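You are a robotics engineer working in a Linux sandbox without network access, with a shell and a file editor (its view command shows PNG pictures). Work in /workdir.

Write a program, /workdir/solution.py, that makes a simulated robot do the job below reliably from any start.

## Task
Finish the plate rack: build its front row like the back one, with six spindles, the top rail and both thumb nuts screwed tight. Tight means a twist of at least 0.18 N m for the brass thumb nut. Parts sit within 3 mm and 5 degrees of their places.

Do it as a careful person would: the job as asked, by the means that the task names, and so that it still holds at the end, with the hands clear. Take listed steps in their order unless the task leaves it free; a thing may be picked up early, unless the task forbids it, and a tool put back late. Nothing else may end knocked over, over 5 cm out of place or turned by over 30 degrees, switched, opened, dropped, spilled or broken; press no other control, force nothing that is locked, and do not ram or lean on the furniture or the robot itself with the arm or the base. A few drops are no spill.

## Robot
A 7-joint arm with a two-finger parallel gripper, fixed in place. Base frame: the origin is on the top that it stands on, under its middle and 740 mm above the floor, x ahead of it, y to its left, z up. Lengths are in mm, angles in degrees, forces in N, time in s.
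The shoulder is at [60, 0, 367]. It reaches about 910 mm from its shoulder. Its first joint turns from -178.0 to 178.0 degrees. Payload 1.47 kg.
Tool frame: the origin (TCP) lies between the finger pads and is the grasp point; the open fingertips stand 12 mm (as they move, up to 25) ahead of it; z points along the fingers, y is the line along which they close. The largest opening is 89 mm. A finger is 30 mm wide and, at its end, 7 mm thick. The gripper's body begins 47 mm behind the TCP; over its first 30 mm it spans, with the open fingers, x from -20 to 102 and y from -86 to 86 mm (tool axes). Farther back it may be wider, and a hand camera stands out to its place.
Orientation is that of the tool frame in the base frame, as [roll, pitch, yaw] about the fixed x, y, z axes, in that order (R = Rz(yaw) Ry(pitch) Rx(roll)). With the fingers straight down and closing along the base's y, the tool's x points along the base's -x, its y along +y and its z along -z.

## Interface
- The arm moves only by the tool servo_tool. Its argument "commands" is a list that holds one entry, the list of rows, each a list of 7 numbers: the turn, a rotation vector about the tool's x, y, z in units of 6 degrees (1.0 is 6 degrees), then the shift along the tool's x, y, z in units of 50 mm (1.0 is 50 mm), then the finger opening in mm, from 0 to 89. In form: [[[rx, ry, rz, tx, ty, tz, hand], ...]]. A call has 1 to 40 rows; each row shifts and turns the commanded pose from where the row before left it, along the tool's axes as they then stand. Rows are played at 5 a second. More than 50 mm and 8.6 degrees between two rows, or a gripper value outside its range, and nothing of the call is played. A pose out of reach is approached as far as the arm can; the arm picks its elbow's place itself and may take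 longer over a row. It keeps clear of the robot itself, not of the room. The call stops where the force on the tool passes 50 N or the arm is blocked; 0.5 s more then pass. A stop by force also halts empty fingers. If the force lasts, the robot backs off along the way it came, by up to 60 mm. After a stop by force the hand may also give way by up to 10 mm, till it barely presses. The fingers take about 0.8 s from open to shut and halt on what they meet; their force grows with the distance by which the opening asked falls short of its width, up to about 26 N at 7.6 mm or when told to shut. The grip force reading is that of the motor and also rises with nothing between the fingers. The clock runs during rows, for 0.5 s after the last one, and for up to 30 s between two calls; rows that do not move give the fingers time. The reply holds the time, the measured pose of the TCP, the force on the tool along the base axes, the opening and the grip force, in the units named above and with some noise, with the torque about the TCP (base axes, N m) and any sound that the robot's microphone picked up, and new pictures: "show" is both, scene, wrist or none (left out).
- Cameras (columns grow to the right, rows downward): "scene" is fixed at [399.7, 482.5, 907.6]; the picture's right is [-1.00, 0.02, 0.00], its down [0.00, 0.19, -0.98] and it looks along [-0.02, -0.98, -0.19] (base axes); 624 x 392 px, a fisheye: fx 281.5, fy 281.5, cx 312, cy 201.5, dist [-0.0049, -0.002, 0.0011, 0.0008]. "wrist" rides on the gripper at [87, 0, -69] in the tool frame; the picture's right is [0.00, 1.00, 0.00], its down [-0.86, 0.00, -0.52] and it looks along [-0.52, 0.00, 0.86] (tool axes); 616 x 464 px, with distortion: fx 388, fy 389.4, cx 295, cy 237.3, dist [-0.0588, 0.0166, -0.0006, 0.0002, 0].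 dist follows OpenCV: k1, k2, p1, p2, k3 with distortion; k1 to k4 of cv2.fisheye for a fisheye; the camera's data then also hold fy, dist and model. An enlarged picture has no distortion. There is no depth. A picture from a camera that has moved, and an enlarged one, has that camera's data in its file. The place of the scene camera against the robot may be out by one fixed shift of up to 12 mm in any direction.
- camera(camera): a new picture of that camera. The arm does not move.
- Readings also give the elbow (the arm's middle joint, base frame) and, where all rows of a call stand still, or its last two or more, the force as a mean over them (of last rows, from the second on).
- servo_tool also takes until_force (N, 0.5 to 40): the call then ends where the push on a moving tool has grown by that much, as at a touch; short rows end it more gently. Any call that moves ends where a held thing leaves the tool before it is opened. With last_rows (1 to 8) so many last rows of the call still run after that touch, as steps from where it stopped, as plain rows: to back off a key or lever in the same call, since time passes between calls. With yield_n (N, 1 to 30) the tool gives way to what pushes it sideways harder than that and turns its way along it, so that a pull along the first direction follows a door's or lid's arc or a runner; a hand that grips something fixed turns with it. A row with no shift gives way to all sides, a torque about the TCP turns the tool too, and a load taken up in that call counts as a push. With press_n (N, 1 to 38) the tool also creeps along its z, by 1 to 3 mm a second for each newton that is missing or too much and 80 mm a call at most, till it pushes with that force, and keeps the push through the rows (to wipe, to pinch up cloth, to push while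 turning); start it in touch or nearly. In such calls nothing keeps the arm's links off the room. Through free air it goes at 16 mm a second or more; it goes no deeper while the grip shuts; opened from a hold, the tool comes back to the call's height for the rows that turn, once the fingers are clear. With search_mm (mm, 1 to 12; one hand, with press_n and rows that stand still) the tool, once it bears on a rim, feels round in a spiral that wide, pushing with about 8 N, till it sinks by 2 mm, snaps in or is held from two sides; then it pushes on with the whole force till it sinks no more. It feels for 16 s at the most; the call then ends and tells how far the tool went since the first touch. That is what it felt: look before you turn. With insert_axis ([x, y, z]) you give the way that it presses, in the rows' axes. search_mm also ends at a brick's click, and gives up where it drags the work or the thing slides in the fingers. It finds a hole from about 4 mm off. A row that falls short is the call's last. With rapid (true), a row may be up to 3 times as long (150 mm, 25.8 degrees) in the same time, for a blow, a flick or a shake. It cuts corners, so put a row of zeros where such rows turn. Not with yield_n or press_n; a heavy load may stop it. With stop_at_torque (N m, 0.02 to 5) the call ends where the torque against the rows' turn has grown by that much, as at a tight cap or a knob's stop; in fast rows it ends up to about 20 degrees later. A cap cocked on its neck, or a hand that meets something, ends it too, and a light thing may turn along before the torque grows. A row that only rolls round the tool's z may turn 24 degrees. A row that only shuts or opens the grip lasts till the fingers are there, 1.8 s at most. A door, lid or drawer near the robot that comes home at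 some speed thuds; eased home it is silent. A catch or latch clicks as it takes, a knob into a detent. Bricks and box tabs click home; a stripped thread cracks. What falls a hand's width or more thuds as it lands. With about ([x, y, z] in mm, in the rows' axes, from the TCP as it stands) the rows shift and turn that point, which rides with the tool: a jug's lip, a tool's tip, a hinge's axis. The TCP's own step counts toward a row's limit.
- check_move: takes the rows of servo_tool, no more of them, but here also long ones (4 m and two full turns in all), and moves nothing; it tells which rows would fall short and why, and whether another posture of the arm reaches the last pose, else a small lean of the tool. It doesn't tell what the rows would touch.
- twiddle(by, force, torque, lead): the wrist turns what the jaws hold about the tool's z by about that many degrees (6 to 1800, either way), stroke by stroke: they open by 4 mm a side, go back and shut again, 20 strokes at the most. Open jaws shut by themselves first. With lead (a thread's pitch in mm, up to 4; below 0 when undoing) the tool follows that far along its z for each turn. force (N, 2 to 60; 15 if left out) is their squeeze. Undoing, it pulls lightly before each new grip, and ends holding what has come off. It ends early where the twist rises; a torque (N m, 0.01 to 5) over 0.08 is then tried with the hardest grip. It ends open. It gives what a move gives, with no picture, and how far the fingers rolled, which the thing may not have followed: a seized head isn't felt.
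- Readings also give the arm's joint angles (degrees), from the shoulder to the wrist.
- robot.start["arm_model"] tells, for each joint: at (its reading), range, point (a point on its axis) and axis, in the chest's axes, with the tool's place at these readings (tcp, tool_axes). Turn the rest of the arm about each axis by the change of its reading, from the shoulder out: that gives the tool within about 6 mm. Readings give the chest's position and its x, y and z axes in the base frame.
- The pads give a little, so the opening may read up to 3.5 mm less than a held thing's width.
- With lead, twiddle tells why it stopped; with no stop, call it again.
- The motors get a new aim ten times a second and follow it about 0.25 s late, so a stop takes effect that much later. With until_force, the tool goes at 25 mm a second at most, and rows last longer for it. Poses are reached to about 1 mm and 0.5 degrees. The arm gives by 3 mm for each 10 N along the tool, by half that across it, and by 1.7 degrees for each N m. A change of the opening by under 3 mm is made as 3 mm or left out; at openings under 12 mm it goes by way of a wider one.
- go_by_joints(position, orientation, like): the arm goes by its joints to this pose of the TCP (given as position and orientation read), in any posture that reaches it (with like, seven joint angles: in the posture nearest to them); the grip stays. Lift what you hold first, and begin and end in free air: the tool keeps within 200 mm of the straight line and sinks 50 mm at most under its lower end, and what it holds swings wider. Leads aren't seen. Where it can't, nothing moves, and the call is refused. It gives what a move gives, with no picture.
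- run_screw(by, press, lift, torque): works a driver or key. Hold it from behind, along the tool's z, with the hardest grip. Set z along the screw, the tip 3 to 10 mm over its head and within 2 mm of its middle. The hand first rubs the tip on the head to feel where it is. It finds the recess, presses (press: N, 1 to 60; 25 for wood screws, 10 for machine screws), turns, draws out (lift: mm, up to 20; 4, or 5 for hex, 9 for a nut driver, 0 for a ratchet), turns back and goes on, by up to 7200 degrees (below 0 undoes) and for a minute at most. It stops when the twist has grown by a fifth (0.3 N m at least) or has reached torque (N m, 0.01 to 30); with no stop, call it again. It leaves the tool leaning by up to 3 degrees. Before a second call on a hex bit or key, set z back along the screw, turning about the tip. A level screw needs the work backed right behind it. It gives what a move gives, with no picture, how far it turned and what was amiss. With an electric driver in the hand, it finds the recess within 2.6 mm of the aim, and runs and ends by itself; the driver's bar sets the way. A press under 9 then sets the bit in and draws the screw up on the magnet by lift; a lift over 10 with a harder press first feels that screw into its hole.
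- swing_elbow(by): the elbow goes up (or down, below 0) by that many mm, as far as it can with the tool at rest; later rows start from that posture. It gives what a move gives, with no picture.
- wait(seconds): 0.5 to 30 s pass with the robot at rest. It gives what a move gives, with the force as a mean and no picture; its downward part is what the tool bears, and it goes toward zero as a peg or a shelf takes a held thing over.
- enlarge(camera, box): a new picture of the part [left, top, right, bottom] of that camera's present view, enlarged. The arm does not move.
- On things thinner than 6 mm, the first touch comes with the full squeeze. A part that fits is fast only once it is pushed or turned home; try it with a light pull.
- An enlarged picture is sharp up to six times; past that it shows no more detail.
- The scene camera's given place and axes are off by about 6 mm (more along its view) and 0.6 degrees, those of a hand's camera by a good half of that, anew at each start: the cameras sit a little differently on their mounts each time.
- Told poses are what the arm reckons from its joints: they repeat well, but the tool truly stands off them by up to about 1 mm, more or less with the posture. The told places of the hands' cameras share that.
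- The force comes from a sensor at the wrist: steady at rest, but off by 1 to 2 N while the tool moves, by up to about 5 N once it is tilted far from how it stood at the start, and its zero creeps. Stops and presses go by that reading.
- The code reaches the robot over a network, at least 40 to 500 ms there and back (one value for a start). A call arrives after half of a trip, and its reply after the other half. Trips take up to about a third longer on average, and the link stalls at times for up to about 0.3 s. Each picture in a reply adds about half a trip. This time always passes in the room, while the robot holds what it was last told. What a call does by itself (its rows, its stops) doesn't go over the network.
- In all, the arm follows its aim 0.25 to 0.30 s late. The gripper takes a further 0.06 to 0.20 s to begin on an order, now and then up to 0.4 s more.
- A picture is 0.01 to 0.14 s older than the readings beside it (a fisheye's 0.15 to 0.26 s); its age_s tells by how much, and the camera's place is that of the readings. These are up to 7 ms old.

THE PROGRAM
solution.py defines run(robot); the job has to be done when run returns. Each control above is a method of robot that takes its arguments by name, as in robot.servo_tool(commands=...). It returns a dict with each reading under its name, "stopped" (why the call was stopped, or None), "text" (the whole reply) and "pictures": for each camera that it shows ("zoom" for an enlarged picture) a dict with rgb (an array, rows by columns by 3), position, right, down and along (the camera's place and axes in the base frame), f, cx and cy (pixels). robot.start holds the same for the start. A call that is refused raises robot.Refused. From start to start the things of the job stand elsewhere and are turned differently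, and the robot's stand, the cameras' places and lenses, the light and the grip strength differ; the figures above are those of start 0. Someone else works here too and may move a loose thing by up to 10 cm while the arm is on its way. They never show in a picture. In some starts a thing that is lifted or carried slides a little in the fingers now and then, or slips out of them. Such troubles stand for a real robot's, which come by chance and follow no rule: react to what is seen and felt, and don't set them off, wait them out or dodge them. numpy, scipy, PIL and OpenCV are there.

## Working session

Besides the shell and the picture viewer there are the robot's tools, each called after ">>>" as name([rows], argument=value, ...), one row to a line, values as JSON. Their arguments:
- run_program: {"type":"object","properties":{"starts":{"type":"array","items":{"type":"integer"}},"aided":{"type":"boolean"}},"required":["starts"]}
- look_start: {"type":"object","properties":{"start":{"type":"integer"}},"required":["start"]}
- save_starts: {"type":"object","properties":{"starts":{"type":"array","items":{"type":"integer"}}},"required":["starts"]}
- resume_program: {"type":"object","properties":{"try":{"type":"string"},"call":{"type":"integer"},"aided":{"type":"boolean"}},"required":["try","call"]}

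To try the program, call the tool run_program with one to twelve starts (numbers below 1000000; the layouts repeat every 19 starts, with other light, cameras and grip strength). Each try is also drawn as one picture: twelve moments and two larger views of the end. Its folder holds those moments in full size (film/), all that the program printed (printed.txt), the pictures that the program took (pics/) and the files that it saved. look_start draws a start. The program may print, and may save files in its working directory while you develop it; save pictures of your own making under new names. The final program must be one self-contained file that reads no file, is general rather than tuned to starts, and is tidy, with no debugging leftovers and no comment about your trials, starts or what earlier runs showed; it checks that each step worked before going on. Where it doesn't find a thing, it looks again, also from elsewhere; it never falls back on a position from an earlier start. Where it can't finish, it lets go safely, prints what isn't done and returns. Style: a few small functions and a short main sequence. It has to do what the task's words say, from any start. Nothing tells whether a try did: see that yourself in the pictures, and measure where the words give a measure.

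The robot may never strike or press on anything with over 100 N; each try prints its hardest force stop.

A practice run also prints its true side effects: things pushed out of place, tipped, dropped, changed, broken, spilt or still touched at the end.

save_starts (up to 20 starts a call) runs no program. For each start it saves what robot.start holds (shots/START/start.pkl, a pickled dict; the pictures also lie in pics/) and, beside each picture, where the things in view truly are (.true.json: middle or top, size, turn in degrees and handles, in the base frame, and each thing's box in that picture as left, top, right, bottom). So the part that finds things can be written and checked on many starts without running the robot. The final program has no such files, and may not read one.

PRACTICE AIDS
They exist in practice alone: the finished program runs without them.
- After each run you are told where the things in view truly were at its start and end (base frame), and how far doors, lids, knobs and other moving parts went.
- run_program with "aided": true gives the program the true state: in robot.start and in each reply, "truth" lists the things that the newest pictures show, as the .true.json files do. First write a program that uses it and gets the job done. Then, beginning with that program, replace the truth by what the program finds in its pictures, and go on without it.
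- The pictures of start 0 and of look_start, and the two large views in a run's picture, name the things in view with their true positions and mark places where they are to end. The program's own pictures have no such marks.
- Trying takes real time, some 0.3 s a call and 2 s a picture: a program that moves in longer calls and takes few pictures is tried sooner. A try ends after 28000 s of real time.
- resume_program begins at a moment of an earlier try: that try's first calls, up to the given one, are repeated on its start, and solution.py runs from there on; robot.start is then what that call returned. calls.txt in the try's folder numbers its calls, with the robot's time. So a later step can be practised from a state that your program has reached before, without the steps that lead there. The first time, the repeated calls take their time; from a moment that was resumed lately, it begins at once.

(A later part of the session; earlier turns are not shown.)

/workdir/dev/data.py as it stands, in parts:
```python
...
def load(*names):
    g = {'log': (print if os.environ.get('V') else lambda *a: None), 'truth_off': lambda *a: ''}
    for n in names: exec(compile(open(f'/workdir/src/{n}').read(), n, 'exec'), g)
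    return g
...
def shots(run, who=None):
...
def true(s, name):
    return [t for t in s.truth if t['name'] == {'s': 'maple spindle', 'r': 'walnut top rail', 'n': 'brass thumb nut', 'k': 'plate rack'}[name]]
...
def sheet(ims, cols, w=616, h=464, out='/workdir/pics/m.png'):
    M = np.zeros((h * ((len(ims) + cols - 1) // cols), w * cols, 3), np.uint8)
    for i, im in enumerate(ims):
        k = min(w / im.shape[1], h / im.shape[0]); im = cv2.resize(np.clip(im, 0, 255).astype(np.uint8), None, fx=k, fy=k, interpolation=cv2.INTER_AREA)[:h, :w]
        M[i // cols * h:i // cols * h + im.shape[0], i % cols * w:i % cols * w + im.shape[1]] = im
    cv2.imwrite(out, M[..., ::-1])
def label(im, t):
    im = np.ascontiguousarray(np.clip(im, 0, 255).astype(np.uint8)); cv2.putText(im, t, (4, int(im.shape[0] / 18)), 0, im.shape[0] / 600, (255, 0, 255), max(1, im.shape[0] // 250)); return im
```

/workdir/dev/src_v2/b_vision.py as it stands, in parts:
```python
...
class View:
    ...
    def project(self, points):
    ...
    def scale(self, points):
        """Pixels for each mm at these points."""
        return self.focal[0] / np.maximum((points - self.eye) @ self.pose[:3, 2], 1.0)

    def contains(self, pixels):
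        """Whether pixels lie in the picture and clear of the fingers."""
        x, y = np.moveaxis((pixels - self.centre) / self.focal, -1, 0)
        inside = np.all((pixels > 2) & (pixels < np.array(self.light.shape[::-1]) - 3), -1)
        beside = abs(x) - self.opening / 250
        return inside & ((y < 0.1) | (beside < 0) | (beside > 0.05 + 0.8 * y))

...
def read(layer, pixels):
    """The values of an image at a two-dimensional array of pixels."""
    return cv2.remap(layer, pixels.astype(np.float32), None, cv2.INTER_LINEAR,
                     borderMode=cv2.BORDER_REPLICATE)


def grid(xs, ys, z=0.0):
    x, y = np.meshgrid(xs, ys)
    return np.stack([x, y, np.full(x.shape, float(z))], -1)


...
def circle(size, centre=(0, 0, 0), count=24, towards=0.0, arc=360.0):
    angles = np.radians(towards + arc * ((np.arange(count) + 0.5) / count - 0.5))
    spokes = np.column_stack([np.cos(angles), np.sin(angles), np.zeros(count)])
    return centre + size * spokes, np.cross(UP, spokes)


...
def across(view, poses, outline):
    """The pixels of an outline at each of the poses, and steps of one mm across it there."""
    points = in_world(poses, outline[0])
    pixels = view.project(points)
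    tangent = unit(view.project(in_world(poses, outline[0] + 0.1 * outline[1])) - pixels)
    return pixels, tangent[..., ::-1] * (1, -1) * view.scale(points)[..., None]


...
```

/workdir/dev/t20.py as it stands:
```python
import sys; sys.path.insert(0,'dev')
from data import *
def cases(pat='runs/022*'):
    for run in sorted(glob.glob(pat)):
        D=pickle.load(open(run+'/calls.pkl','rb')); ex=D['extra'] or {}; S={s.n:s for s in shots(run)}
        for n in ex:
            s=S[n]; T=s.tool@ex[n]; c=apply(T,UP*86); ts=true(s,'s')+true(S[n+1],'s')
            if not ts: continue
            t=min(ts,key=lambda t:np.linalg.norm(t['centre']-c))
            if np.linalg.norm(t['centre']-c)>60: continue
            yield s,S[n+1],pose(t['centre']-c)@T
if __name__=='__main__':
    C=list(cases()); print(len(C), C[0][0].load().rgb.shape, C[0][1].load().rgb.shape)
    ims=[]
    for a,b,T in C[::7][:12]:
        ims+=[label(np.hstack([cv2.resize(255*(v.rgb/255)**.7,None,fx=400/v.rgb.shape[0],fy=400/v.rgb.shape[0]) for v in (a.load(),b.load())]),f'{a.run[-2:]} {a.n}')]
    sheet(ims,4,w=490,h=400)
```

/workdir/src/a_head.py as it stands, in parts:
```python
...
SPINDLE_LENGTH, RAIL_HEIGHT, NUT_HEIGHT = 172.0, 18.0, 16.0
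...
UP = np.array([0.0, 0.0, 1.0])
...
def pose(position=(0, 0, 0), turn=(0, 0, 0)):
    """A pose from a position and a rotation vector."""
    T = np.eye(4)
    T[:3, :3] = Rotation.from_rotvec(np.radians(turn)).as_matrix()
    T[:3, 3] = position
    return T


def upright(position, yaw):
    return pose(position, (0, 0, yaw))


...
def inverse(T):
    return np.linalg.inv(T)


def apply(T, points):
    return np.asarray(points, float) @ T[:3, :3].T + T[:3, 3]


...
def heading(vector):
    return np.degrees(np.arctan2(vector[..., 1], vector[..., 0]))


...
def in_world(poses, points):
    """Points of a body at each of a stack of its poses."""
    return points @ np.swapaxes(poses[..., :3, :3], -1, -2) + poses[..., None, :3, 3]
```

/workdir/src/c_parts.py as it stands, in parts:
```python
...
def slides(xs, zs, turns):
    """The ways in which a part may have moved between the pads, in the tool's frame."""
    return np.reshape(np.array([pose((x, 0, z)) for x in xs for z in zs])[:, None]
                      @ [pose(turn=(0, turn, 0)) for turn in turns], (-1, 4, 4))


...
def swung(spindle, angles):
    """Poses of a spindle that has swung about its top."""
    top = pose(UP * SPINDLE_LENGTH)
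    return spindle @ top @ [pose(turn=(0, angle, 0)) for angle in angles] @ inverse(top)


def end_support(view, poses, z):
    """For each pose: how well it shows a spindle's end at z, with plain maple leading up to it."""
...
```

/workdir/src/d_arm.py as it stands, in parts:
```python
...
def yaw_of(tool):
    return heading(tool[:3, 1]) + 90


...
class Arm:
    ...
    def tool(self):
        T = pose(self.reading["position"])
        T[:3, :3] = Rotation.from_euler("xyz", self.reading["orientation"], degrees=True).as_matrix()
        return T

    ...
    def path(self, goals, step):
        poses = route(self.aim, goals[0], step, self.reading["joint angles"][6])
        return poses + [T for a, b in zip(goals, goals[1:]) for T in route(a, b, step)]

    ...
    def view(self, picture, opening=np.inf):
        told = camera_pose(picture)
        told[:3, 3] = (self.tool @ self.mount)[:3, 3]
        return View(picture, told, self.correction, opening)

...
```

```bash
cd /workdir && cat > dev/t31.py <<'E'
import sys; sys.path.insert(0,'dev')
from data import *
import t20
def curve(view, spindle):
    moves = slides(range(-6, 7, 2), -np.arange(-4, 46, 0.4), [0])
    support = np.max([end_support(view, spindle @ moves @ inverse(spindle) @ T, SPINDLE_LENGTH) for T in swung(spindle, (0, -10, 10, -20, 20))], 0)
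    rows = view.project(in_world(spindle @ moves, UP[None] * SPINDLE_LENGTH))[:, 0, 1]
    top, aside = apply(spindle, UP * SPINDLE_LENGTH), abs(moves[:, 0, 3])
    unmoved = abs(rows - view.project(top)[1]) < 1.5 * view.scale(top)
    s=support*(1-aside/30)
    return s[unmoved].max(), s[~unmoved].max(), moves[np.argmax(s*~unmoved),2,3]
def still():
    for run in sorted(glob.glob('runs/024*')):
        S=[s for s in shots(run) if s.who[1]=='watch_spindle']; ns={s.n for s in S}
        for s in S:
            if s.n-1 in ns: continue
            ts=[t for t in true(s,'s') if abs(apply(inverse(s.tool),t['centre'])[1])<3 and np.linalg.norm(t['centre']-s.tool[:3,3])<90 and t['tilt']<1]
            if not ts: continue
            c=ts[0]['centre']; y=apply(inverse(s.tool),c)[1]
            yield s, upright(c-y*s.tool[:3,1]-UP*86,yaw_of(s.tool))
if __name__=='__main__':
    A=[]
    for s,T in still():
        A.append((int(s.run[-2:]),s.n,*curve(s.load(),T),*apply(inverse(s.tool)@T,UP*172)[[0,2]]))
    A=np.array(A); print(len(A)); r=A[:,2]/A[:,3]; print(np.percentile(r,[0,1,2,5,10,25,50])); print(A[np.argsort(r)[:14]])
    print(np.percentile(A[:,2],[0,1,2,5,10,25,50]))
    B=[]
    for a,b,T in t20.cases():
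        H=inverse(a.tool)@T; top=apply(H,UP*172); slide=top[2]+17
        if slide>5: B.append((int(a.run[-2:]),a.n,*curve(a.load(),T@pose((0,0,slide))),slide))
    B=np.array(B); r=B[:,2]/B[:,3]; print(len(B),np.percentile(r,[50,75,90,95,100])); print(B[np.argsort(-r)[:8]])
E
python dev/t31.py
```

```text
Traceback (most recent call last):
  File "/workdir/dev/t31.py", line 23, in <module>
    for s,T in still():
               ~~~~~^^
  File "/workdir/dev/t31.py", line 14, in still
    S=[s for s in shots(run) if s.who[1]=='watch_spindle']; ns={s.n for s in S}
                                ~~~~~^^^
IndexError: list index out of range
```

```bash
cd /workdir && sed -i "s/if s.who\[1\]=='watch_spindle'/if s.who[1:2]==['watch_spindle']/" dev/t31.py && python dev/t31.py
```

```text
321
[0.54 0.65 0.7  0.78 0.92 1.05 1.17]
[[ 33.   216.     0.2    0.37  -5.6    3.45 -18.92]
 [ 35.    81.     0.25   0.4   -6.4    3.18 -20.07]
 [ 33.   219.     0.21   0.34  -6.     3.09 -18.91]
 [ 35.   223.     0.27   0.42  -7.2    2.81 -19.21]
 [ 35.   275.     0.19   0.29  -4.4   -1.59 -19.19]
 [ 35.   271.     0.2    0.29  -1.6   -1.75 -18.96]
 [ 33.   144.     0.25   0.36  -5.6    3.95 -19.09]
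 [ 35.   286.     0.2    0.28 -40.4   -1.79 -18.84]
 [ 33.   164.     0.22   0.32  -6.4    4.36 -18.74]
 [ 35.   284.     0.2    0.29 -22.    -1.79 -18.84]
 [ 35.    98.     0.26   0.36  -6.4    2.78 -19.77]
 [ 35.   278.     0.21   0.29 -40.8   -1.32 -19.05]
 [ 35.   221.     0.29   0.4   -6.4    3.71 -19.22]
 [ 35.    83.     0.28   0.39  -5.6    3.24 -19.77]]
[0.19 0.2  0.22 0.26 0.34 0.4  0.44]
40 [0.02 0.3  0.63 0.72 0.79]
[[ 29.   115.     0.32   0.4    0.     5.24]
 [ 26.    75.     0.3    0.38 -23.2   23.88]
 [ 29.   118.     0.36   0.5   -4.4    5.17]
 [ 29.   151.     0.26   0.4  -26.8   27.11]
 [ 28.   114.     0.24   0.38   0.4    5.53]
 [ 28.   108.     0.28   0.45  -9.6    5.66]
 [ 29.   124.     0.29   0.49  -4.     5.09]
 [ 26.    78.     0.23   0.4  -23.2   24.09]]
```

```bash
cd /workdir && cat > dev/t32.py <<'E'
import sys; sys.path.insert(0,'dev')
from t31 import *
ims=[]
A=list(still())
for s,T in A[::14]:
    v=s.load(); im=v.rgb[:, 230:390]; im=255*np.clip(im/np.percentile(im[250:],99.5),0,1)**0.6; ims.append(label(im,f'{s.run[-2:]} {s.n}'))
B=[(a,T) for a,b,T in t20.cases() if apply(inverse(a.tool)@T,UP*172)[2]>-9]
for s,T in B[::3][:13]:
    v=s.load(); im=v.rgb[:, 230:390]; im=255*np.clip(im/np.percentile(im[250:],99.5),0,1)**0.6; ims.append(label(im,f'{s.run[-2:]} {s.n}'))
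sheet(ims,12,w=160,h=462)
E
rm -f pics/m.png; python dev/t32.py
```

```text
(no output)
```

View /workdir/pics/m.png

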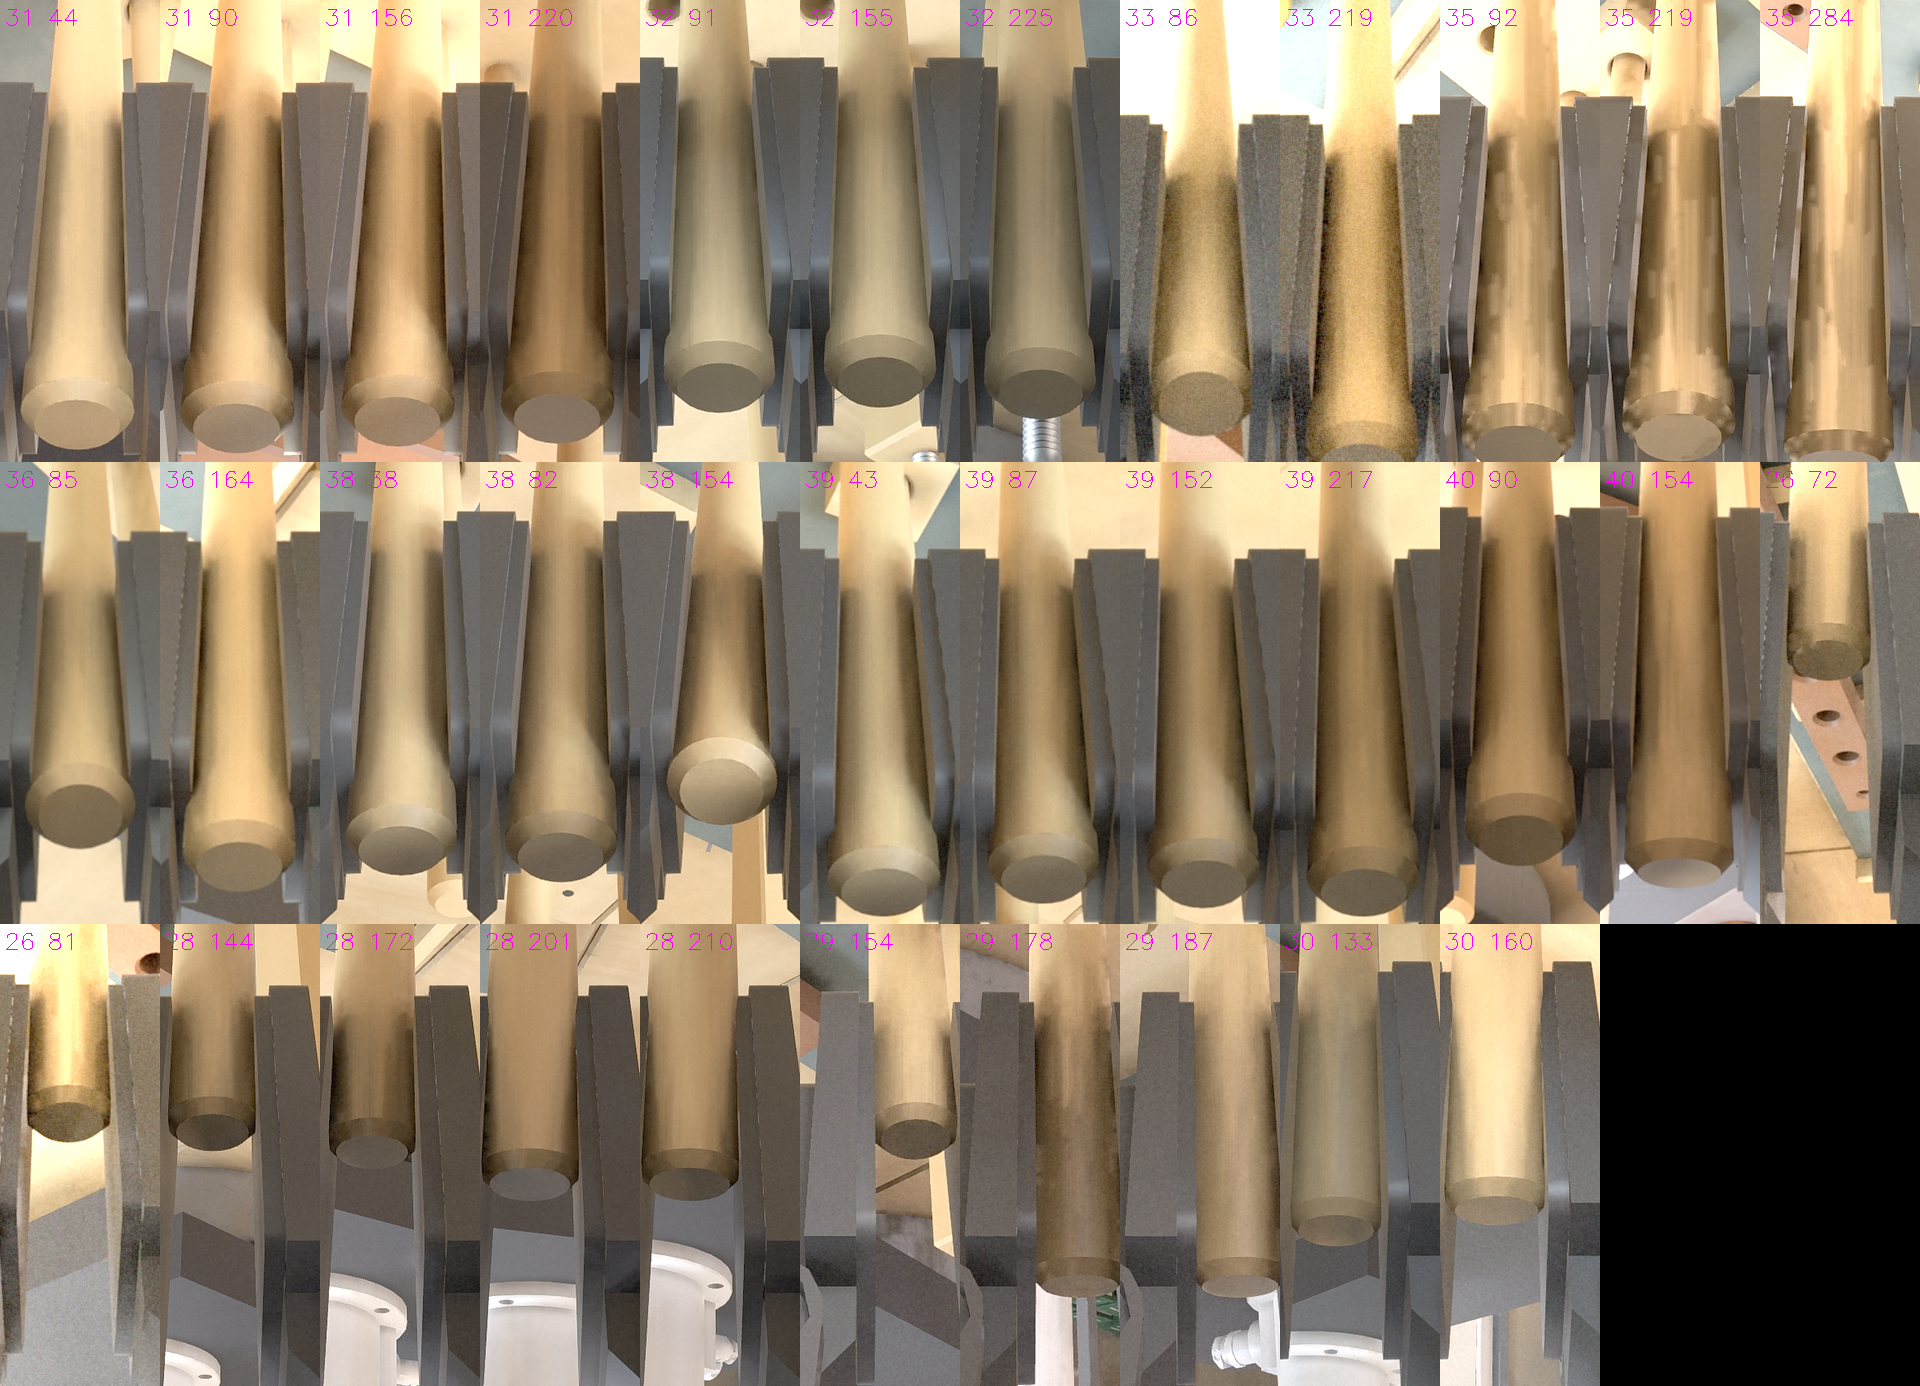

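```bash
cd /workdir && cat > dev/t33.py <<'E'
import sys; sys.path.insert(0,'dev')
from data import *
import t20
from t31 import still
K=float(os.environ.get('K',0.1)); W=float(os.environ.get('W',0.4))
def top_support(view, poses):
    ahead = heading(apply(inverse(poses[len(poses) // 2]), view.eye)); out=[]
    for size, depth, towards in ((6.0, 2.5, ahead), (4.4, 0, ahead), (4.4, 0, ahead + 180)):
        pixels, steps = across(view, poses, circle(size, UP * (SPINDLE_LENGTH - depth), 14, towards, 110))
        a,b,c,d=(read(view.tint, pixels + k*W * steps).mean(1) for k in (-3,-1,1,3))
        step=np.linalg.norm((c-b)-0.25*((d-c)+(b-a)),axis=-1)
        out.append(step/(step+K))
    return np.mean(out,0)
def curve(view, spindle):
    moves = slides(range(-6, 7, 2), -np.arange(-4, 46, 0.4), [0])
    support = np.max([top_support(view, spindle @ moves @ inverse(spindle) @ T) for T in swung(spindle, (0, -10, 10, -20, 20))], 0)
    rows = view.project(in_world(spindle @ moves, UP[None] * SPINDLE_LENGTH))[:, 0, 1]
    top, aside = apply(spindle, UP * SPINDLE_LENGTH), abs(moves[:, 0, 3])
    d=(view.project(top)[1]-rows)/view.scale(top)
    return d,support*(1-aside/40)
if __name__=='__main__':
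    A=[]
    for s,T in still():
        d,c=curve(s.load(),T); A.append((int(s.run[-2:]),s.n,c[abs(d)<1.5].max(),c[d>4].max(),d[np.argmax(c*(d>4))],d[np.argmax(c)]))
    A=np.array(A); print(len(A)); r=A[:,2]/A[:,3]; print(np.percentile(r,[0,1,2,5,10,25,50])); print(A[np.argsort(r)[:8]])
    print(np.percentile(A[:,2:],[0,1,5,50,95,99,100],axis=0))
    B=[]
    for a,b,T in t20.cases():
        H=inverse(a.tool)@T; top=apply(H,UP*172); slide=top[2]+17
        if slide>7:
            v=a.load(); G_=T@pose((0,0,slide)); d,c=curve(v,G_); t=apply(G_,UP*172); want=(v.project(t)-v.project(apply(T,UP*172)))[1]/v.scale(t)
            B.append((int(a.run[-2:]),a.n,c[abs(d)<1.5].max(),c[d>4].max(),d[np.argmax(c)]-want,want))
    B=np.array(B); r=B[:,2]/B[:,3]; print(len(B),np.percentile(r,[50,75,90,95,100])); print(B[np.argsort(-r)[:5]]); print(np.sort(B[:,4]))
E
python dev/t33.py
```

```text
321
[0.8  0.86 0.89 0.99 1.04 1.12 1.19]
[[ 33.   137.     0.49   0.62   5.39   5.39]
 [ 33.   219.     0.49   0.61   5.84   5.84]
 [ 35.    85.     0.54   0.64   5.42   5.42]
 [ 33.   141.     0.53   0.62   6.53   3.99]
 [ 33.   199.     0.54   0.62   4.18   4.18]
 [ 33.   216.     0.53   0.61   7.97   3.59]
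 [ 35.    94.     0.61   0.69   4.28   4.28]
 [ 33.   139.     0.52   0.58   6.14   3.59]]
[[ 0.49  0.49  4.01 -4.76]
 [ 0.52  0.53  4.02 -3.54]
 [ 0.62  0.55  4.06 -1.62]
 [ 0.75  0.63  5.76  0.  ]
 [ 0.85  0.7   7.88  3.59]
 [ 0.87  0.72  9.49  5.41]
 [ 0.87  0.73 30.37  6.28]]
33 [0.62 0.81 0.86 0.93 0.99]
[[ 30.   133.     0.78   0.78  -2.02  14.15]
 [ 29.   187.     0.68   0.7   -8.45  11.16]
 [ 29.   151.     0.76   0.84  -0.21  23.45]
 [ 30.   136.     0.65   0.76  -7.38  14.13]
 [ 30.   163.     0.72   0.86  -1.94   9.32]]
[-21.95 -17.48 -17.16 -16.69 -12.29 -10.86  -8.45  -7.38  -6.11  -5.09  -4.08  -2.83  -2.55  -2.47  -2.33  -2.02  -1.97  -1.94  -1.81  -1.78  -1.73  -1.36  -1.25  -0.81  -0.76  -0.49  -0.21
  -0.2    0.01   0.16   0.33   0.76   1.13]
```

```bash
cd /workdir && cat > dev/t34.py <<'E'
import sys; sys.path.insert(0,'dev')
from data import *
import t20
from t31 import still
W=0.4
def feats(view, spindle):
    moves = slides([0], -np.arange(-8, 46, 0.3), [0]); F=[]
    for x in (-4,0,4):
      for T in swung(spindle, (0, -12, 12, -24, 24)):
        poses = spindle @ pose((x,0,0)) @ moves @ inverse(spindle) @ T
        ahead = heading(apply(inverse(poses[len(poses) // 2]), view.eye)); out=[]
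        for size, depth, towards in ((6.0, 2.5, ahead), (4.4, 0, ahead), (4.4, 0, ahead + 180)):
            pixels, steps = across(view, poses, circle(size, UP * (SPINDLE_LENGTH - depth), 14, towards, 90))
            a,b,c,d=(read(view.tint, pixels + k*W * steps).mean(1) for k in (-3,-1,1,3))
            out.append(np.linalg.norm((c-b)-0.25*((d-c)+(b-a)),axis=-1)*view.contains(pixels).all(1))
        top=apply(spindle, UP * SPINDLE_LENGTH)
        d=(view.project(top)[1]-view.project(in_world(poses, UP[None] * SPINDLE_LENGTH))[:, 0, 1])/view.scale(top)
        F.append(np.array([d,*out]))
    return np.array(F)
A=[(s.run[-2:],s.n,feats(s.load(),T),0) for s,T in still()]
for a,b,T in t20.cases():
    H=inverse(a.tool)@T; top=apply(H,UP*172); slide=max(0,top[2]+17)
    v=a.load(); G_=T@pose((0,0,slide)); t=apply(G_,UP*172); want=(v.project(t)-v.project(apply(T,UP*172)))[1]/v.scale(t)
    A.append((a.run[-2:],a.n,feats(v,G_),want))
pickle.dump(A,open('dev/top.pkl','wb'))
E
python dev/t34.py; cat > dev/t35.py <<'E'
import pickle,numpy as np
np.set_printoptions(precision=2,suppress=True,linewidth=200)
A=pickle.load(open('dev/top.pkl','rb'))
def ev(fn,show=False):
    e=[]
    for r,n,F,w in A:
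        s=fn(F); e.append(F[:,0].ravel()[np.argmax(s)]-w)
    e=np.array(e); print((abs(e)>2).sum(),(abs(e)>3.5).sum(),(abs(e)>6).sum(),len(e),[(a[0],a[1],round(x,1)) for a,x in zip(A,e) if abs(x)>3.5][:10] if show else '')
for K in (0.03,0.06,0.12):
  for pen in (0,0.5,1):
    def fn(F):
        S=F[:,1:]/(F[:,1:]+K); s=S.prod(1)**(1/3)
        before=np.maximum.accumulate(S[:,0,::-1],1)[:,::-1]; before=np.pad(before[:,8:],((0,0),(0,8)),mode='edge')
        return s-pen*before
    print(K,pen,end=' '); ev(fn,True)
E
python dev/t35.py
```

```text
0.03 0 113 45 23 409 [('31', 148, np.float64(6.4)), ('32', 217, np.float64(-4.1)), ('33', 137, np.float64(3.6)), ('33', 139, np.float64(3.6)), ('33', 141, np.float64(4.2)), ('33', 144, np.float64(3.9)), ('33', 164, np.float64(6.8)), ('33', 199, np.float64(4.6)), ('35', 81, np.float64(3.9)), ('35', 90, np.float64(6.2))]
0.03 0.5 180 128 119 409 [('31', 52, np.float64(6.1)), ('31', 54, np.float64(32.0)), ('31', 148, np.float64(6.4)), ('31', 150, np.float64(6.1)), ('31', 190, np.float64(25.2)), ('31', 192, np.float64(25.2)), ('32', 120, np.float64(17.1)), ('32', 147, np.float64(26.9)), ('32', 217, np.float64(27.9)), ('33', 45, np.float64(25.8))]
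0.03 1 385 373 372 409 [('31', 44, np.float64(32.3)), ('31', 46, np.float64(29.8)), ('31', 48, np.float64(29.8)), ('31', 50, np.float64(28.1)), ('31', 52, np.float64(27.7)), ('31', 54, np.float64(32.0)), ('31', 56, np.float64(30.0)), ('31', 60, np.float64(32.1)), ('31', 80, np.float64(27.6)), ('31', 82, np.float64(28.4))]
0.06 0 113 44 22 409 [('31', 148, np.float64(6.4)), ('32', 217, np.float64(-4.1)), ('33', 137, np.float64(3.6)), ('33', 139, np.float64(3.6)), ('33', 141, np.float64(4.0)), ('33', 144, np.float64(3.9)), ('33', 164, np.float64(6.8)), ('33', 199, np.float64(4.6)), ('35', 81, np.float64(3.9)), ('35', 90, np.float64(6.2))]
0.06 0.5 109 48 38 409 [('31', 50, np.float64(6.4)), ('31', 52, np.float64(6.1)), ('31', 148, np.float64(6.4)), ('31', 150, np.float64(6.1)), ('31', 158, np.float64(6.2)), ('32', 147, np.float64(26.9)), ('33', 137, np.float64(28.6)), ('33', 139, np.float64(28.4)), ('33', 141, np.float64(4.0)), ('33', 144, np.float64(28.6))]
0.06 1 325 294 292 409 [('31', 50, np.float64(27.7)), ('31', 52, np.float64(27.7)), ('31', 54, np.float64(32.0)), ('31', 82, np.float64(27.6)), ('31', 84, np.float64(28.7)), ('31', 86, np.float64(27.9)), ('31', 88, np.float64(28.9)), ('31', 90, np.float64(29.5)), ('31', 92, np.float64(29.5)), ('31', 94, np.float64(31.7))]
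0.12 0 110 43 21 409 [('31', 148, np.float64(6.4)), ('32', 217, np.float64(-4.1)), ('33', 137, np.float64(3.6)), ('33', 139, np.float64(3.6)), ('33', 141, np.float64(4.0)), ('33', 144, np.float64(3.9)), ('33', 164, np.float64(6.8)), ('33', 199, np.float64(4.6)), ('35', 81, np.float64(4.5)), ('35', 90, np.float64(6.2))]
0.12 0.5 94 32 16 409 [('31', 50, np.float64(6.4)), ('31', 52, np.float64(6.1)), ('31', 148, np.float64(6.4)), ('31', 150, np.float64(6.1)), ('31', 158, np.float64(6.2)), ('33', 139, np.float64(3.6)), ('33', 141, np.float64(4.0)), ('33', 144, np.float64(28.6)), ('33', 164, np.float64(3.9)), ('33', 199, np.float64(4.6))]
0.12 1 209 166 164 409 [('31', 50, np.float64(27.7)), ('31', 52, np.float64(27.7)), ('31', 54, np.float64(32.0)), ('31', 84, np.float64(28.7)), ('31', 86, np.float64(27.9)), ('31', 88, np.float64(28.9)), ('31', 90, np.float64(29.5)), ('31', 121, np.float64(28.2)), ('31', 125, np.float64(28.7)), ('31', 127, np.float64(30.3))]
```

```bash
cd /workdir && cat > dev/t36.py <<'E'
import sys; sys.path.insert(0,'dev')
from data import *
from t31 import still
def likeness(a, b, pixel, size, shift=0):
    patch = pixel + size * grid(np.arange(-4, 4.1, 0.25), np.arange(-9, 5, 0.25))[..., :2]
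    first, second = (ndimage.gaussian_filter(read(view.light, patch+(0,s*size)), (1.5,2), order=(1, 0), mode='nearest').ravel() for view,s in ((a,0),(b,shift)))
    first, second = (np.tanh((x-np.median(x))/(2*np.std(x))) for x in (first,second))
    return np.corrcoef(first, second)[0, 1]
A=list(still()); R=[]
for (s,T),(s2,T2) in zip(A,A[1:]):
    if s.run!=s2.run or not 0<s2.n-s.n<6: continue
    a,b=s.load(),s2.load(); top=apply(T,UP*172); p,k=a.project(top),a.scale(top)
    R.append((int(s.run[-2:]),s2.n,*(likeness(a,b,p,k,x) for x in (0,1,2,3,4,6,8,12))))
R=np.array(R); print(len(R)); print(np.percentile(R[:,2:],[0,1,5,25,50,95,99,100],axis=0)); print(R[np.argsort(R[:,2])[:8]])
E
python dev/t36.py
```

```text
270
[[-0.5  -0.22 -0.46 -0.44 -0.51 -0.52 -0.34 -0.37]
 [-0.18 -0.1  -0.32 -0.31 -0.47 -0.45 -0.28 -0.26]
 [ 0.39  0.02 -0.17 -0.24 -0.41 -0.4  -0.22 -0.13]
 [ 0.81  0.26 -0.01 -0.11 -0.32 -0.28 -0.07 -0.04]
 [ 0.94  0.36  0.08 -0.06 -0.22 -0.21 -0.01  0.02]
 [ 1.    0.51  0.25  0.08 -0.01  0.07  0.2   0.19]
 [ 1.    0.56  0.31  0.17  0.12  0.21  0.27  0.23]
 [ 1.    0.6   0.44  0.2   0.16  0.28  0.29  0.29]]
[[ 31.    46.    -0.5   -0.11   0.12   0.05  -0.19  -0.14   0.13  -0.02]
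 [ 38.    38.    -0.39  -0.16   0.02  -0.02  -0.26  -0.11   0.1   -0.06]
 [ 39.    43.    -0.36  -0.05   0.16   0.08  -0.25  -0.18   0.05   0.2 ]
 [ 39.    77.    -0.1    0.08   0.08  -0.13  -0.36  -0.03   0.18   0.14]
 [ 39.   118.    -0.05   0.08   0.1   -0.15  -0.34   0.09   0.16  -0.12]
 [ 39.   112.     0.04  -0.01   0.05   0.02   0.15   0.1   -0.06   0.04]
 [ 38.   106.     0.07   0.07  -0.02  -0.22  -0.43  -0.15   0.26   0.03]
 [ 35.   221.     0.11  -0.02   0.05   0.04  -0.06  -0.26   0.02   0.09]]
```

```bash
cd /workdir && sed -i 's/first, second = (np.tanh((x-np.median(x))\/(2\*np.std(x))) for x in (first,second))/first, second = (np.sqrt(abs(x-np.median(x))) for x in (first,second))/' dev/t36.py && python dev/t36.py
```

```text
270
[[ 0.01 -0.31 -0.38 -0.4  -0.39 -0.42 -0.47 -0.45]
 [ 0.26 -0.16 -0.37 -0.39 -0.33 -0.34 -0.41 -0.42]
 [ 0.6  -0.07 -0.31 -0.35 -0.28 -0.26 -0.32 -0.33]
 [ 0.82  0.05 -0.23 -0.26 -0.18 -0.14 -0.21 -0.23]
 [ 0.91  0.13 -0.15 -0.18 -0.08 -0.04 -0.12 -0.16]
 [ 0.99  0.43  0.37  0.25  0.13  0.18  0.1   0.05]
 [ 0.99  0.52  0.48  0.36  0.19  0.28  0.2   0.12]
 [ 1.    0.58  0.57  0.45  0.23  0.4   0.24  0.14]]
[[ 39.    77.     0.01  -0.31  -0.27  -0.19  -0.06  -0.23  -0.16  -0.02]
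 [ 39.   118.     0.09  -0.07  -0.15  -0.18   0.03  -0.13  -0.1   -0.  ]
 [ 38.   160.     0.15  -0.07   0.13   0.06  -0.01   0.02  -0.13  -0.11]
 [ 33.    78.     0.31  -0.14  -0.07   0.1    0.03   0.16   0.05  -0.02]
 [ 38.   191.     0.44  -0.13  -0.12  -0.15   0.01  -0.     0.11   0.08]
 [ 39.   148.     0.47  -0.1   -0.22  -0.08   0.09  -0.09  -0.24  -0.09]
 [ 31.   121.     0.53   0.08  -0.09  -0.14  -0.18  -0.22  -0.34  -0.21]
 [ 38.   100.     0.55   0.19   0.27   0.15  -0.08  -0.27  -0.1   -0.18]]
```

```bash
cd /workdir && for d in runs/024*; do echo "$d $(grep calib $d/log.txt | cut -d' ' -f3-)"; grep -E "(held|lowered) (thumb|top)|socket" $d/log.txt | awk '/top rail/{f=1} f' | cut -d' ' -f3- | cut -c1-110 | head -9; done
```

```text
runs/024_start31 calib [10, 12, 11, 12, 12] 0.09 [ 1.8 -0.4  1.7] [ 0.3  0.1 -0.4]
held top rail 0.79 [ 0.3 -0.1  0.1] [-0.  0.  0.] true-seen [-0.4 -0.5  0.1] tilt 0
lowered top rail True 0.1 [0.4, -0.3, 0.6]
held thumb nut 0.92 [ 0.7 -0.1  1.5] [ 0.   0.4 -0. ] true-seen [-0.5 -0.2 -1.9] tilt 1
socket 0.77 [ 0.3 -0.2  0. ]
lowered thumb nut True 1.5 [0.8, -0.8, 0.4]
held thumb nut 0.8 [ 0.2 -0.2  1.9] [0. 0. 0.] true-seen [-0.3 -0.6 -1.1] tilt 0
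socket 0.33 [ 1.  -0.5  0. ]
lowered thumb nut True 1.3 [1.2, -1.0, 0.4]
runs/024_start32 calib [11, 11, 11, 11, 11] 0.07 [-1.7  0.4  0.5] [-0.2  0.1 -0. ]
held top rail 0.7 [-0.1  0.2 -0.6] [ 0.  0. -0.] true-seen [0.1 0.2 0.7] tilt 0
lowered top rail True -1.0 [-0.2, -0.3, 0.7]
held thumb nut 0.88 [ 0.2 -0.   0.1] [-0.   0.9  0. ] true-seen [-0.9  0.4 -0.6] tilt 0
socket 0.9 [ 0.1  0.  -0. ]
lowered thumb nut True 0.1 [0.0, -0.1, 1.2]
held thumb nut 0.97 [ 0.3 -0.   0.1] [-0.   1.2  0. ] true-seen [-0.2 -0.3 -0.3] tilt 1
socket 0.69 [ 0.4  0.7 -0. ]
lowered thumb nut True -0.1 [-0.5, -1.1, 1.5]
runs/024_start33 calib [11, 9, 11, 11, 10] 0.08 [ 0.5 -2.5  7.6] [-0.   0.1  0.2]
runs/024_start35 calib [11, 11, 11, 11, 12] 0.15 [1.2 1.1 8.5] [-0.1  0.1 -0.4]
runs/024_start36 calib [9, 9, 11, 11, 11] 0.1 [-0.5 -2.7 -3.1] [-0.   0.5  0.1]
held top rail 0.68 [-0.1  0.1  0.4] [0.  0.  0.1] true-seen [-0.2  0.9 -0.2] tilt 0
lowered top rail True 1.2 [-0.1, -0.6, -0.5]
held thumb nut 0.93 [-0.   0.1  0.3] [ 0.   0.5 -0. ] true-seen [-0.4  0.4 -0.1] tilt 0
socket 0.84 [-0.4 -0.7  0. ]
lowered thumb nut True 0.4 [-0.4, 0.3, 0.8]
held thumb nut 0.92 [-0.1  0.1  0.1] [ 0.   1.1 -0. ] true-seen [ 1.3 -0.2  0.1] tilt 0
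socket 0.76 [-0.2  0.3  0. ]
lowered thumb nut True 0.5 [0.3, -0.6, 0.6]
runs/024_start38 calib [10, 12, 10, 12, 12] 0.13 [ 2.6  0.2 -1.2] [-0.2  0.2 -0.1]
held top rail 0.72 [-0.3 -0.3  0.3] [ 0.1  0.1 -0. ] true-seen [ 0.6 -0.7  0.2] tilt 0
lowered top rail True 28.1 [-1.4, 0.9, 0.4]
lowered top rail True 27.2 [-2.0, 2.6, 0.4]
held top rail 0.73 [ 0. -0.  0.] [ 0.  -0.3  0.1] true-seen [-0.6 -0.4  1.4] tilt 0
lowered top rail True 28.2 [-1.6, 0.5, 0.1]
lowered top rail True 28.0 [-2.1, 1.2, 0.5]
held top rail 0.73 [ 0.1  0.1 -0.1] [0.  0.1 0. ] true-seen [-0.3 -0.5  1.2] tilt 0
lowered top rail True 28.1 [-1.3, 2.6, 0.6]
lowered top rail True 27.8 [-1.9, 2.7, 1.3]
runs/024_start39 calib [10, 12, 10, 12, 12] 0.11 [-2.2 -1.5  2.5] [-0.2  0.3 -0.1]
held top rail 0.72 [ 0.   0.1 -0.1] [-0.   0.1 -0. ] true-seen [ 0.5  1.2 -0.2] tilt 0
lowered top rail True 0.1 [-0.1, 0.3, 0.7]
held thumb nut 0.91 [ 0.7 -0.   1.1] [-0.   0.3  0. ] true-seen [-0.5  0.5 -1.1] tilt 0
socket 0.81 [0.9 0.6 0. ]
lowered thumb nut True 0.8 [0.3, 0.5, 0.2]
held thumb nut 0.87 [0.8 0.  1.2] [-0.   0.2  0. ] true-seen [ 0.2  0.2 -0.4] tilt 0
socket 0.69 [ 1.  -0.4  0. ]
lowered thumb nut True 1.2 [-0.5, 0.2, 0.4]
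runs/024_start40 calib [12, 12, 12, 9, 10] 0.26 [-2.1  0.2 -2.4] [-0.1  0.2 -0.5]
held top rail 0.6 [ 0.1 -0.1  0.3] [0.  0.  0.3] true-seen [0.2 3.3 1.6] tilt 0
lowered top rail True 30.8 [-0.4, -0.4, 0.1]
held top rail 0.6 [ 0.1  0.2 -0.1] [ 0.  -0.1 -0. ] true-seen [0.1 3.1 2. ] tilt 0
lowered top rail True 29.9 [-0.4, -0.8, 0.2]
lowered top rail True 0.9 [-0.7, -0.5, 0.4]
held thumb nut 0.88 [0.6 0.1 0.8] [-0.  1.  0.] true-seen [2.  1.2 1.7] tilt 0
socket 0.89 [-1.4  0.   0. ]
lowered thumb nut True 0.8 [0.5, 0.4, 0.6]
held thumb nut 0.94 [0.7 0.3 1.3] [-0.   1.5  0. ] true-seen [3.6 0.7 1.1] tilt 0
```

```bash
cd /workdir && grep -A14 -E "^\[25[0-9] " runs/024_start38/log.txt | cut -c1-150 | head -24; cat > dev/t37.py <<'E'
import sys; sys.path.insert(0,'dev')
from data import *
S=[s for s in shots('runs/024_start38') if 255<s.n<270 and s.cam=='zoom']
D=pickle.load(open('runs/024_start38/calls.pkl','rb'))
ims=[]
for s in S:
    v=s.load(); ims.append(label(v.rgb,str(s.n)))
    print(s.n,s.who[:2],[(t['centre'],t['yaw']) for t in true(s,'k')],[t['centre'] for t in true(s,'n')], s.r['position'], s.r['orientation'])
print([c['kit']['rack'][:3,3] for c in D['calls'] if c['n']==262])
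sheet(ims,4,w=460,h=345)
E
rm -f pics/m.png; python dev/t37.py
```

```text
[250 405s] recheck marks 6
[250 405s] recheck 6 0.03 [-0.3  0.  -0. ] [ 0.  0. -0.]
[250 405s] option thumb nut 0.11 r 679.0 lean 12.0 roll 0.0 x 3.0 span 555.0 [-4. 40. 15.]
[254 411s] hover thumb nut 0.93 [-0.8 -0.4  0. ]
[262 426s] held thumb nut 0.87 [ 0.2 -0.6  1.2] [ 0.   0.2 -0. ] true-seen [-1.   0.2 -0.4] tilt 1
[263 426s] socket 0.71 [ 1.4 -0.3 -0. ]
[265 431s] lowered thumb nut True 7.0 [-2.1, 0.5, 0.2]
[267 433s] held thumb nut 0.88 [0.3 0.  0.4] [-0.   0.5  0. ] true-seen [-1.5  1.3 -0.8] tilt 1
[268 433s] socket 0.65 [ 1.8 -0.1 -0. ]
[271 439s] lowered thumb nut True 8.4 [-1.4, 0.7, 1.5]
[273 441s] held thumb nut 0.87 [-0.   0.1  0. ] [-0.   0.4  0. ] true-seen [-1.8  0.2 -1.4] tilt 2
[274 441s] socket 0.59 [ 2. -0. -0.]
[279 450s] lowered thumb nut True 8.3 [-1.5, 0.4, 1.6]
[281 452s] held thumb nut 0.85 [ 0.  -0.   0.1] [ 0.   0.4 -0. ] true-seen [-0.9  0.7 -1.7] tilt 1
[282 452s] socket 0.55 [-1.4  0.   0. ]
[288 462s] lowered thumb nut True 7.5 [-2.3, 0.9, 0.7]
[290 464s] held thumb nut 0.83 [-0.1  0.   0. ] [ 0.   0.3 -0. ] true-seen [-1.7  0.6 -1.3] tilt 1
[291 464s] socket 0.58 [ 2.4 -0.2 -0. ]
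262 ['zoom', 'measure_held'] [([574.0, 77.0, 231.0], 90.0)] [[634.0, -71.0, 356.0]] [630.1, -69.4, 378.0] [-179.7, -11.9, -15.3]
263 ['zoom', 'measure_socket'] [([574.0, 77.0, 231.0], 90.0)] [[634.0, -71.0, 356.0]] [630.1, -69.4, 378.0] [-179.7, -11.9, -15.3]
267 ['zoom', 'measure_held'] [([574.0, 77.0, 231.0], 90.0)] [[635.0, -70.0, 355.0]] [631.1, -69.2, 376.9] [180.0, -12.4, -15.2]
268 ['zoom', 'measure_socket'] [([574.0, 77.0, 231.0], 90.0)] [[635.0, -70.0, 355.0]] [631.1, -69.2, 376.9] [180.0, -12.4, -15.2]
[array([575.1 ,  76.71, 133.73])]
```

View /workdir/pics/m.png

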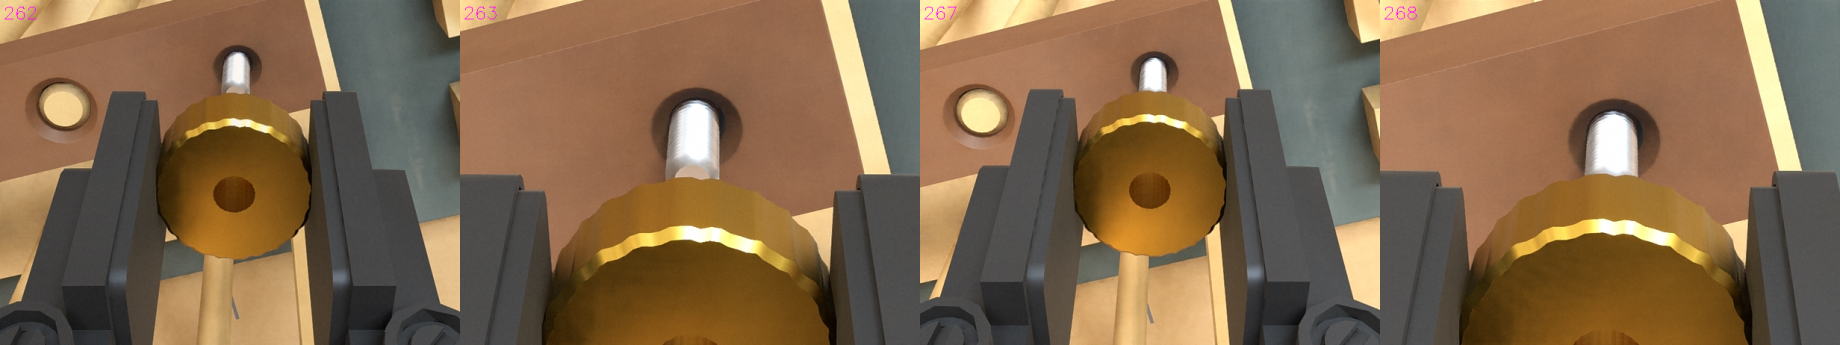

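```bash
cd /workdir && grep -E "^\[(1[0-9][0-9]|20[0-9]) " runs/024_start35/log.txt | grep -v option | cut -c1-150; python - <<'E'
import sys; sys.path.insert(0,'dev')
from data import *
for run in sorted(glob.glob('runs/024*')):
    D=pickle.load(open(run+'/calls.pkl','rb')); seen=set()
    for c in D['calls']:
        if not c['kit']: continue
        R=inverse(c['kit']['rack'])
        for t in c['r'].get('truth',[]):
            if t['name']=='maple spindle' and t['tilt']>0:
                p=apply(R,t['centre'])
                k=(round(p[0]/42+.5),t['tilt'])
                if abs(p[1]+60)<6 and abs(p[2]-90)<3 and abs(p[0])<120 and k not in seen: seen.add(k); print(run[-2:],c['n'],p,t['tilt'],c['who'][-2:])
E
cat dev/c_old.py | sed -n '/def bars/,$p' | head -70
```

```text
[100 140s] socket 0.82 [-0.  -0.2  0. ]
[106 151s] lowered spindle True 8.4 [0.1, -0.2, -0.2]
[107 154s] lowered spindle False -5.7 [-0.1, -0.3, -0.3]
[110 157s] tip [0.8]
[110 157s] held spindle 0.64 [-2.4 -0.1  0.7] [0.  0.9 0. ] true-seen [1.  1.5 5.8] tilt 0
[111 157s] socket 0.9 [ 0.1 -0.4  0. ]
[117 169s] lowered spindle False -6.3 [-0.3, -0.6, 0.9]
[120 172s] tip [0.8]
[120 172s] held spindle 0.66 [-2.   0.2  0. ] [-0.   0.5  0. ] true-seen [1.3 1.2 6.3] tilt 0
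[121 172s] socket 0.89 [-0.   0.1  0. ]
[124 179s] lowered spindle True 11.7 [-0.2, -0.4, 0.8]
[125 182s] lowered spindle False -6.4 [-0.2, 0.0, -0.1]
[128 184s] tip [0.7]
[128 184s] held spindle 0.63 [-2.8  0.  -0.9] [-0.1  0.6  0. ] true-seen [2.3 0.9 7.7] tilt 1
[129 184s] socket 0.9 [-0.3 -0.1  0. ]
[135 197s] lowered spindle False -6.1 [0.0, 0.0, -0.4]
[138 200s] tip [0.8]
[138 200s] held spindle 0.65 [ 0.1  0.1 -0.6] [ 0. -0.  0.] true-seen [2.4 0.8 8.9] tilt 1
[139 200s] socket 0.9 [ 0.5 -0.  -0. ]
[145 212s] lowered spindle False -6.3 [-0.4, 0.1, -0.1]
[148 215s] tip [0.7]
[148 215s] held spindle 0.72 [-1.7  0.2 -0.2] [0.1 0.6 0. ] true-seen [2.6 0.7 7.9] tilt 1
[149 215s] socket 0.93 [-0.2  0.3  0. ]
[155 226s] lowered spindle True 8.1 [-0.5, -0.6, 0.1]
[156 229s] lowered spindle False -6.3 [-0.1, -0.3, -0.1]
[159 231s] SLID [-0. -0.  4.] 0.63 [ 0.3 -0.3  5.9] true-seen [1.5 0.8 2.1] tilt 1
[160 231s] tip [0.8]
[160 231s] held spindle 0.8 [ 0.6 -0.3  7. ] [-0.1  0.5 -0. ] true-seen [0.6 0.9 1. ] tilt 1
[163 234s] tip [0.8]
[163 234s] held spindle 0.76 [ 0.1 -0.2  0.5] [-0.   0.2 -0. ] true-seen [-0.3  1.3  0.7] tilt 1
[164 234s] socket 0.93 [ 0.2  0.2 -0. ]
[167 239s] lowered spindle True 16.7 [0.0, -0.5, -0.2]
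[168 244s] lowered spindle False -0.9 [-1.7, -0.8, 8.0]
[171 246s] tip [0.8]
[171 246s] held spindle 0.79 [-2.6 -0.2  0.4] [-0.   1.3 -0. ] true-seen [0.3 1.4 1.1] tilt 2
[172 246s] socket 0.89 [-0.  -0.1  0. ]
[174 253s] lowered spindle True -0.5 [0.3, -0.2, 0.5]
[180 260s] hover spindle 0.68 [-1.3 -0.1 -0. ]
[198 282s] tip [0.8]
[198 282s] held spindle 0.8 [ 1.  -0.5 -0.2] [-0.1 -0.3  0. ] true-seen [-0.6  0.8 -0. ] tilt 0
[199 282s] socket 0.93 [ 0.1 -0.3  0. ]
[205 295s] lowered spindle True -0.3 [0.6, 0.0, 0.5]
31 66 [-20.82 -61.42  89.94] 1 ['seat', 'fit_spindle']
31 102 [-63.92 -60.56  89.94] 1 ['seat', 'fit_spindle']
31 169 [ 21.23 -61.32  89.94] 1 ['grip', 'fit_spindle']
31 197 [ 63.27 -61.23  89.94] 1 ['seat', 'fit_spindle']
31 230 [105.32 -61.14  89.94] 1 ['seat', 'fit_spindle']
32 102 [-64.15 -59.78  89.86] 1 ['grip', 'fit_spindle']
32 132 [-105.91  -61.01   89.86] 1 ['grip', 'fit_spindle']
32 167 [ 21.43 -59.49  89.86] 1 ['grip', 'fit_spindle']
33 205 [ 19.91 -58.56  90.11] 1 ['seat', 'fit_spindle']
35 66 [-21.6  -60.25  90.21] 1 ['seat', 'fit_spindle']
35 107 [-63.31 -59.19  91.21] 1 ['seat', 'fit_spindle']
35 168 [-65.43 -58.47  90.21] 2 ['seat', 'fit_spindle']
35 206 [-108.56  -58.81   90.21] 2 ['grip', 'fit_spindle']
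35 240 [ 20.12 -59.89  91.21] 1 ['seat', 'fit_spindle']
36 116 [-105.74  -59.52   90.05] 1 ['seat', 'fit_spindle']
36 149 [ 20.29 -58.48  90.05] 1 ['grip', 'fit_spindle']
36 185 [ 62.3  -58.13  90.05] 1 ['grip', 'fit_spindle']
38 54 [-19.72 -60.22  90.27] 1 ['seat', 'fit_spindle']
38 86 [-61.73 -59.35  90.27] 1 ['seat', 'fit_spindle']
38 143 [ 21.28 -60.09  90.27] 1 ['seat', 'fit_spindle']
38 205 [106.27 -59.82  90.27] 1 ['seat', 'fit_spindle']
39 96 [-63.16 -60.53  90.23] 1 ['grip', 'fit_spindle']
39 128 [-105.18  -62.17   90.23] 1 ['seat', 'fit_spindle']
39 226 [105.83 -61.95  90.23] 1 ['seat', 'fit_spindle']
40 100 [-62.7  -59.38  92.54] 1 ['grip', 'fit_spindle']
40 167 [ 18.29 -57.81  92.54] 1 ['seat', 'fit_spindle']
40 224 [103.37 -59.12  92.54] 1 ['seat', 'fit_spindle']
```

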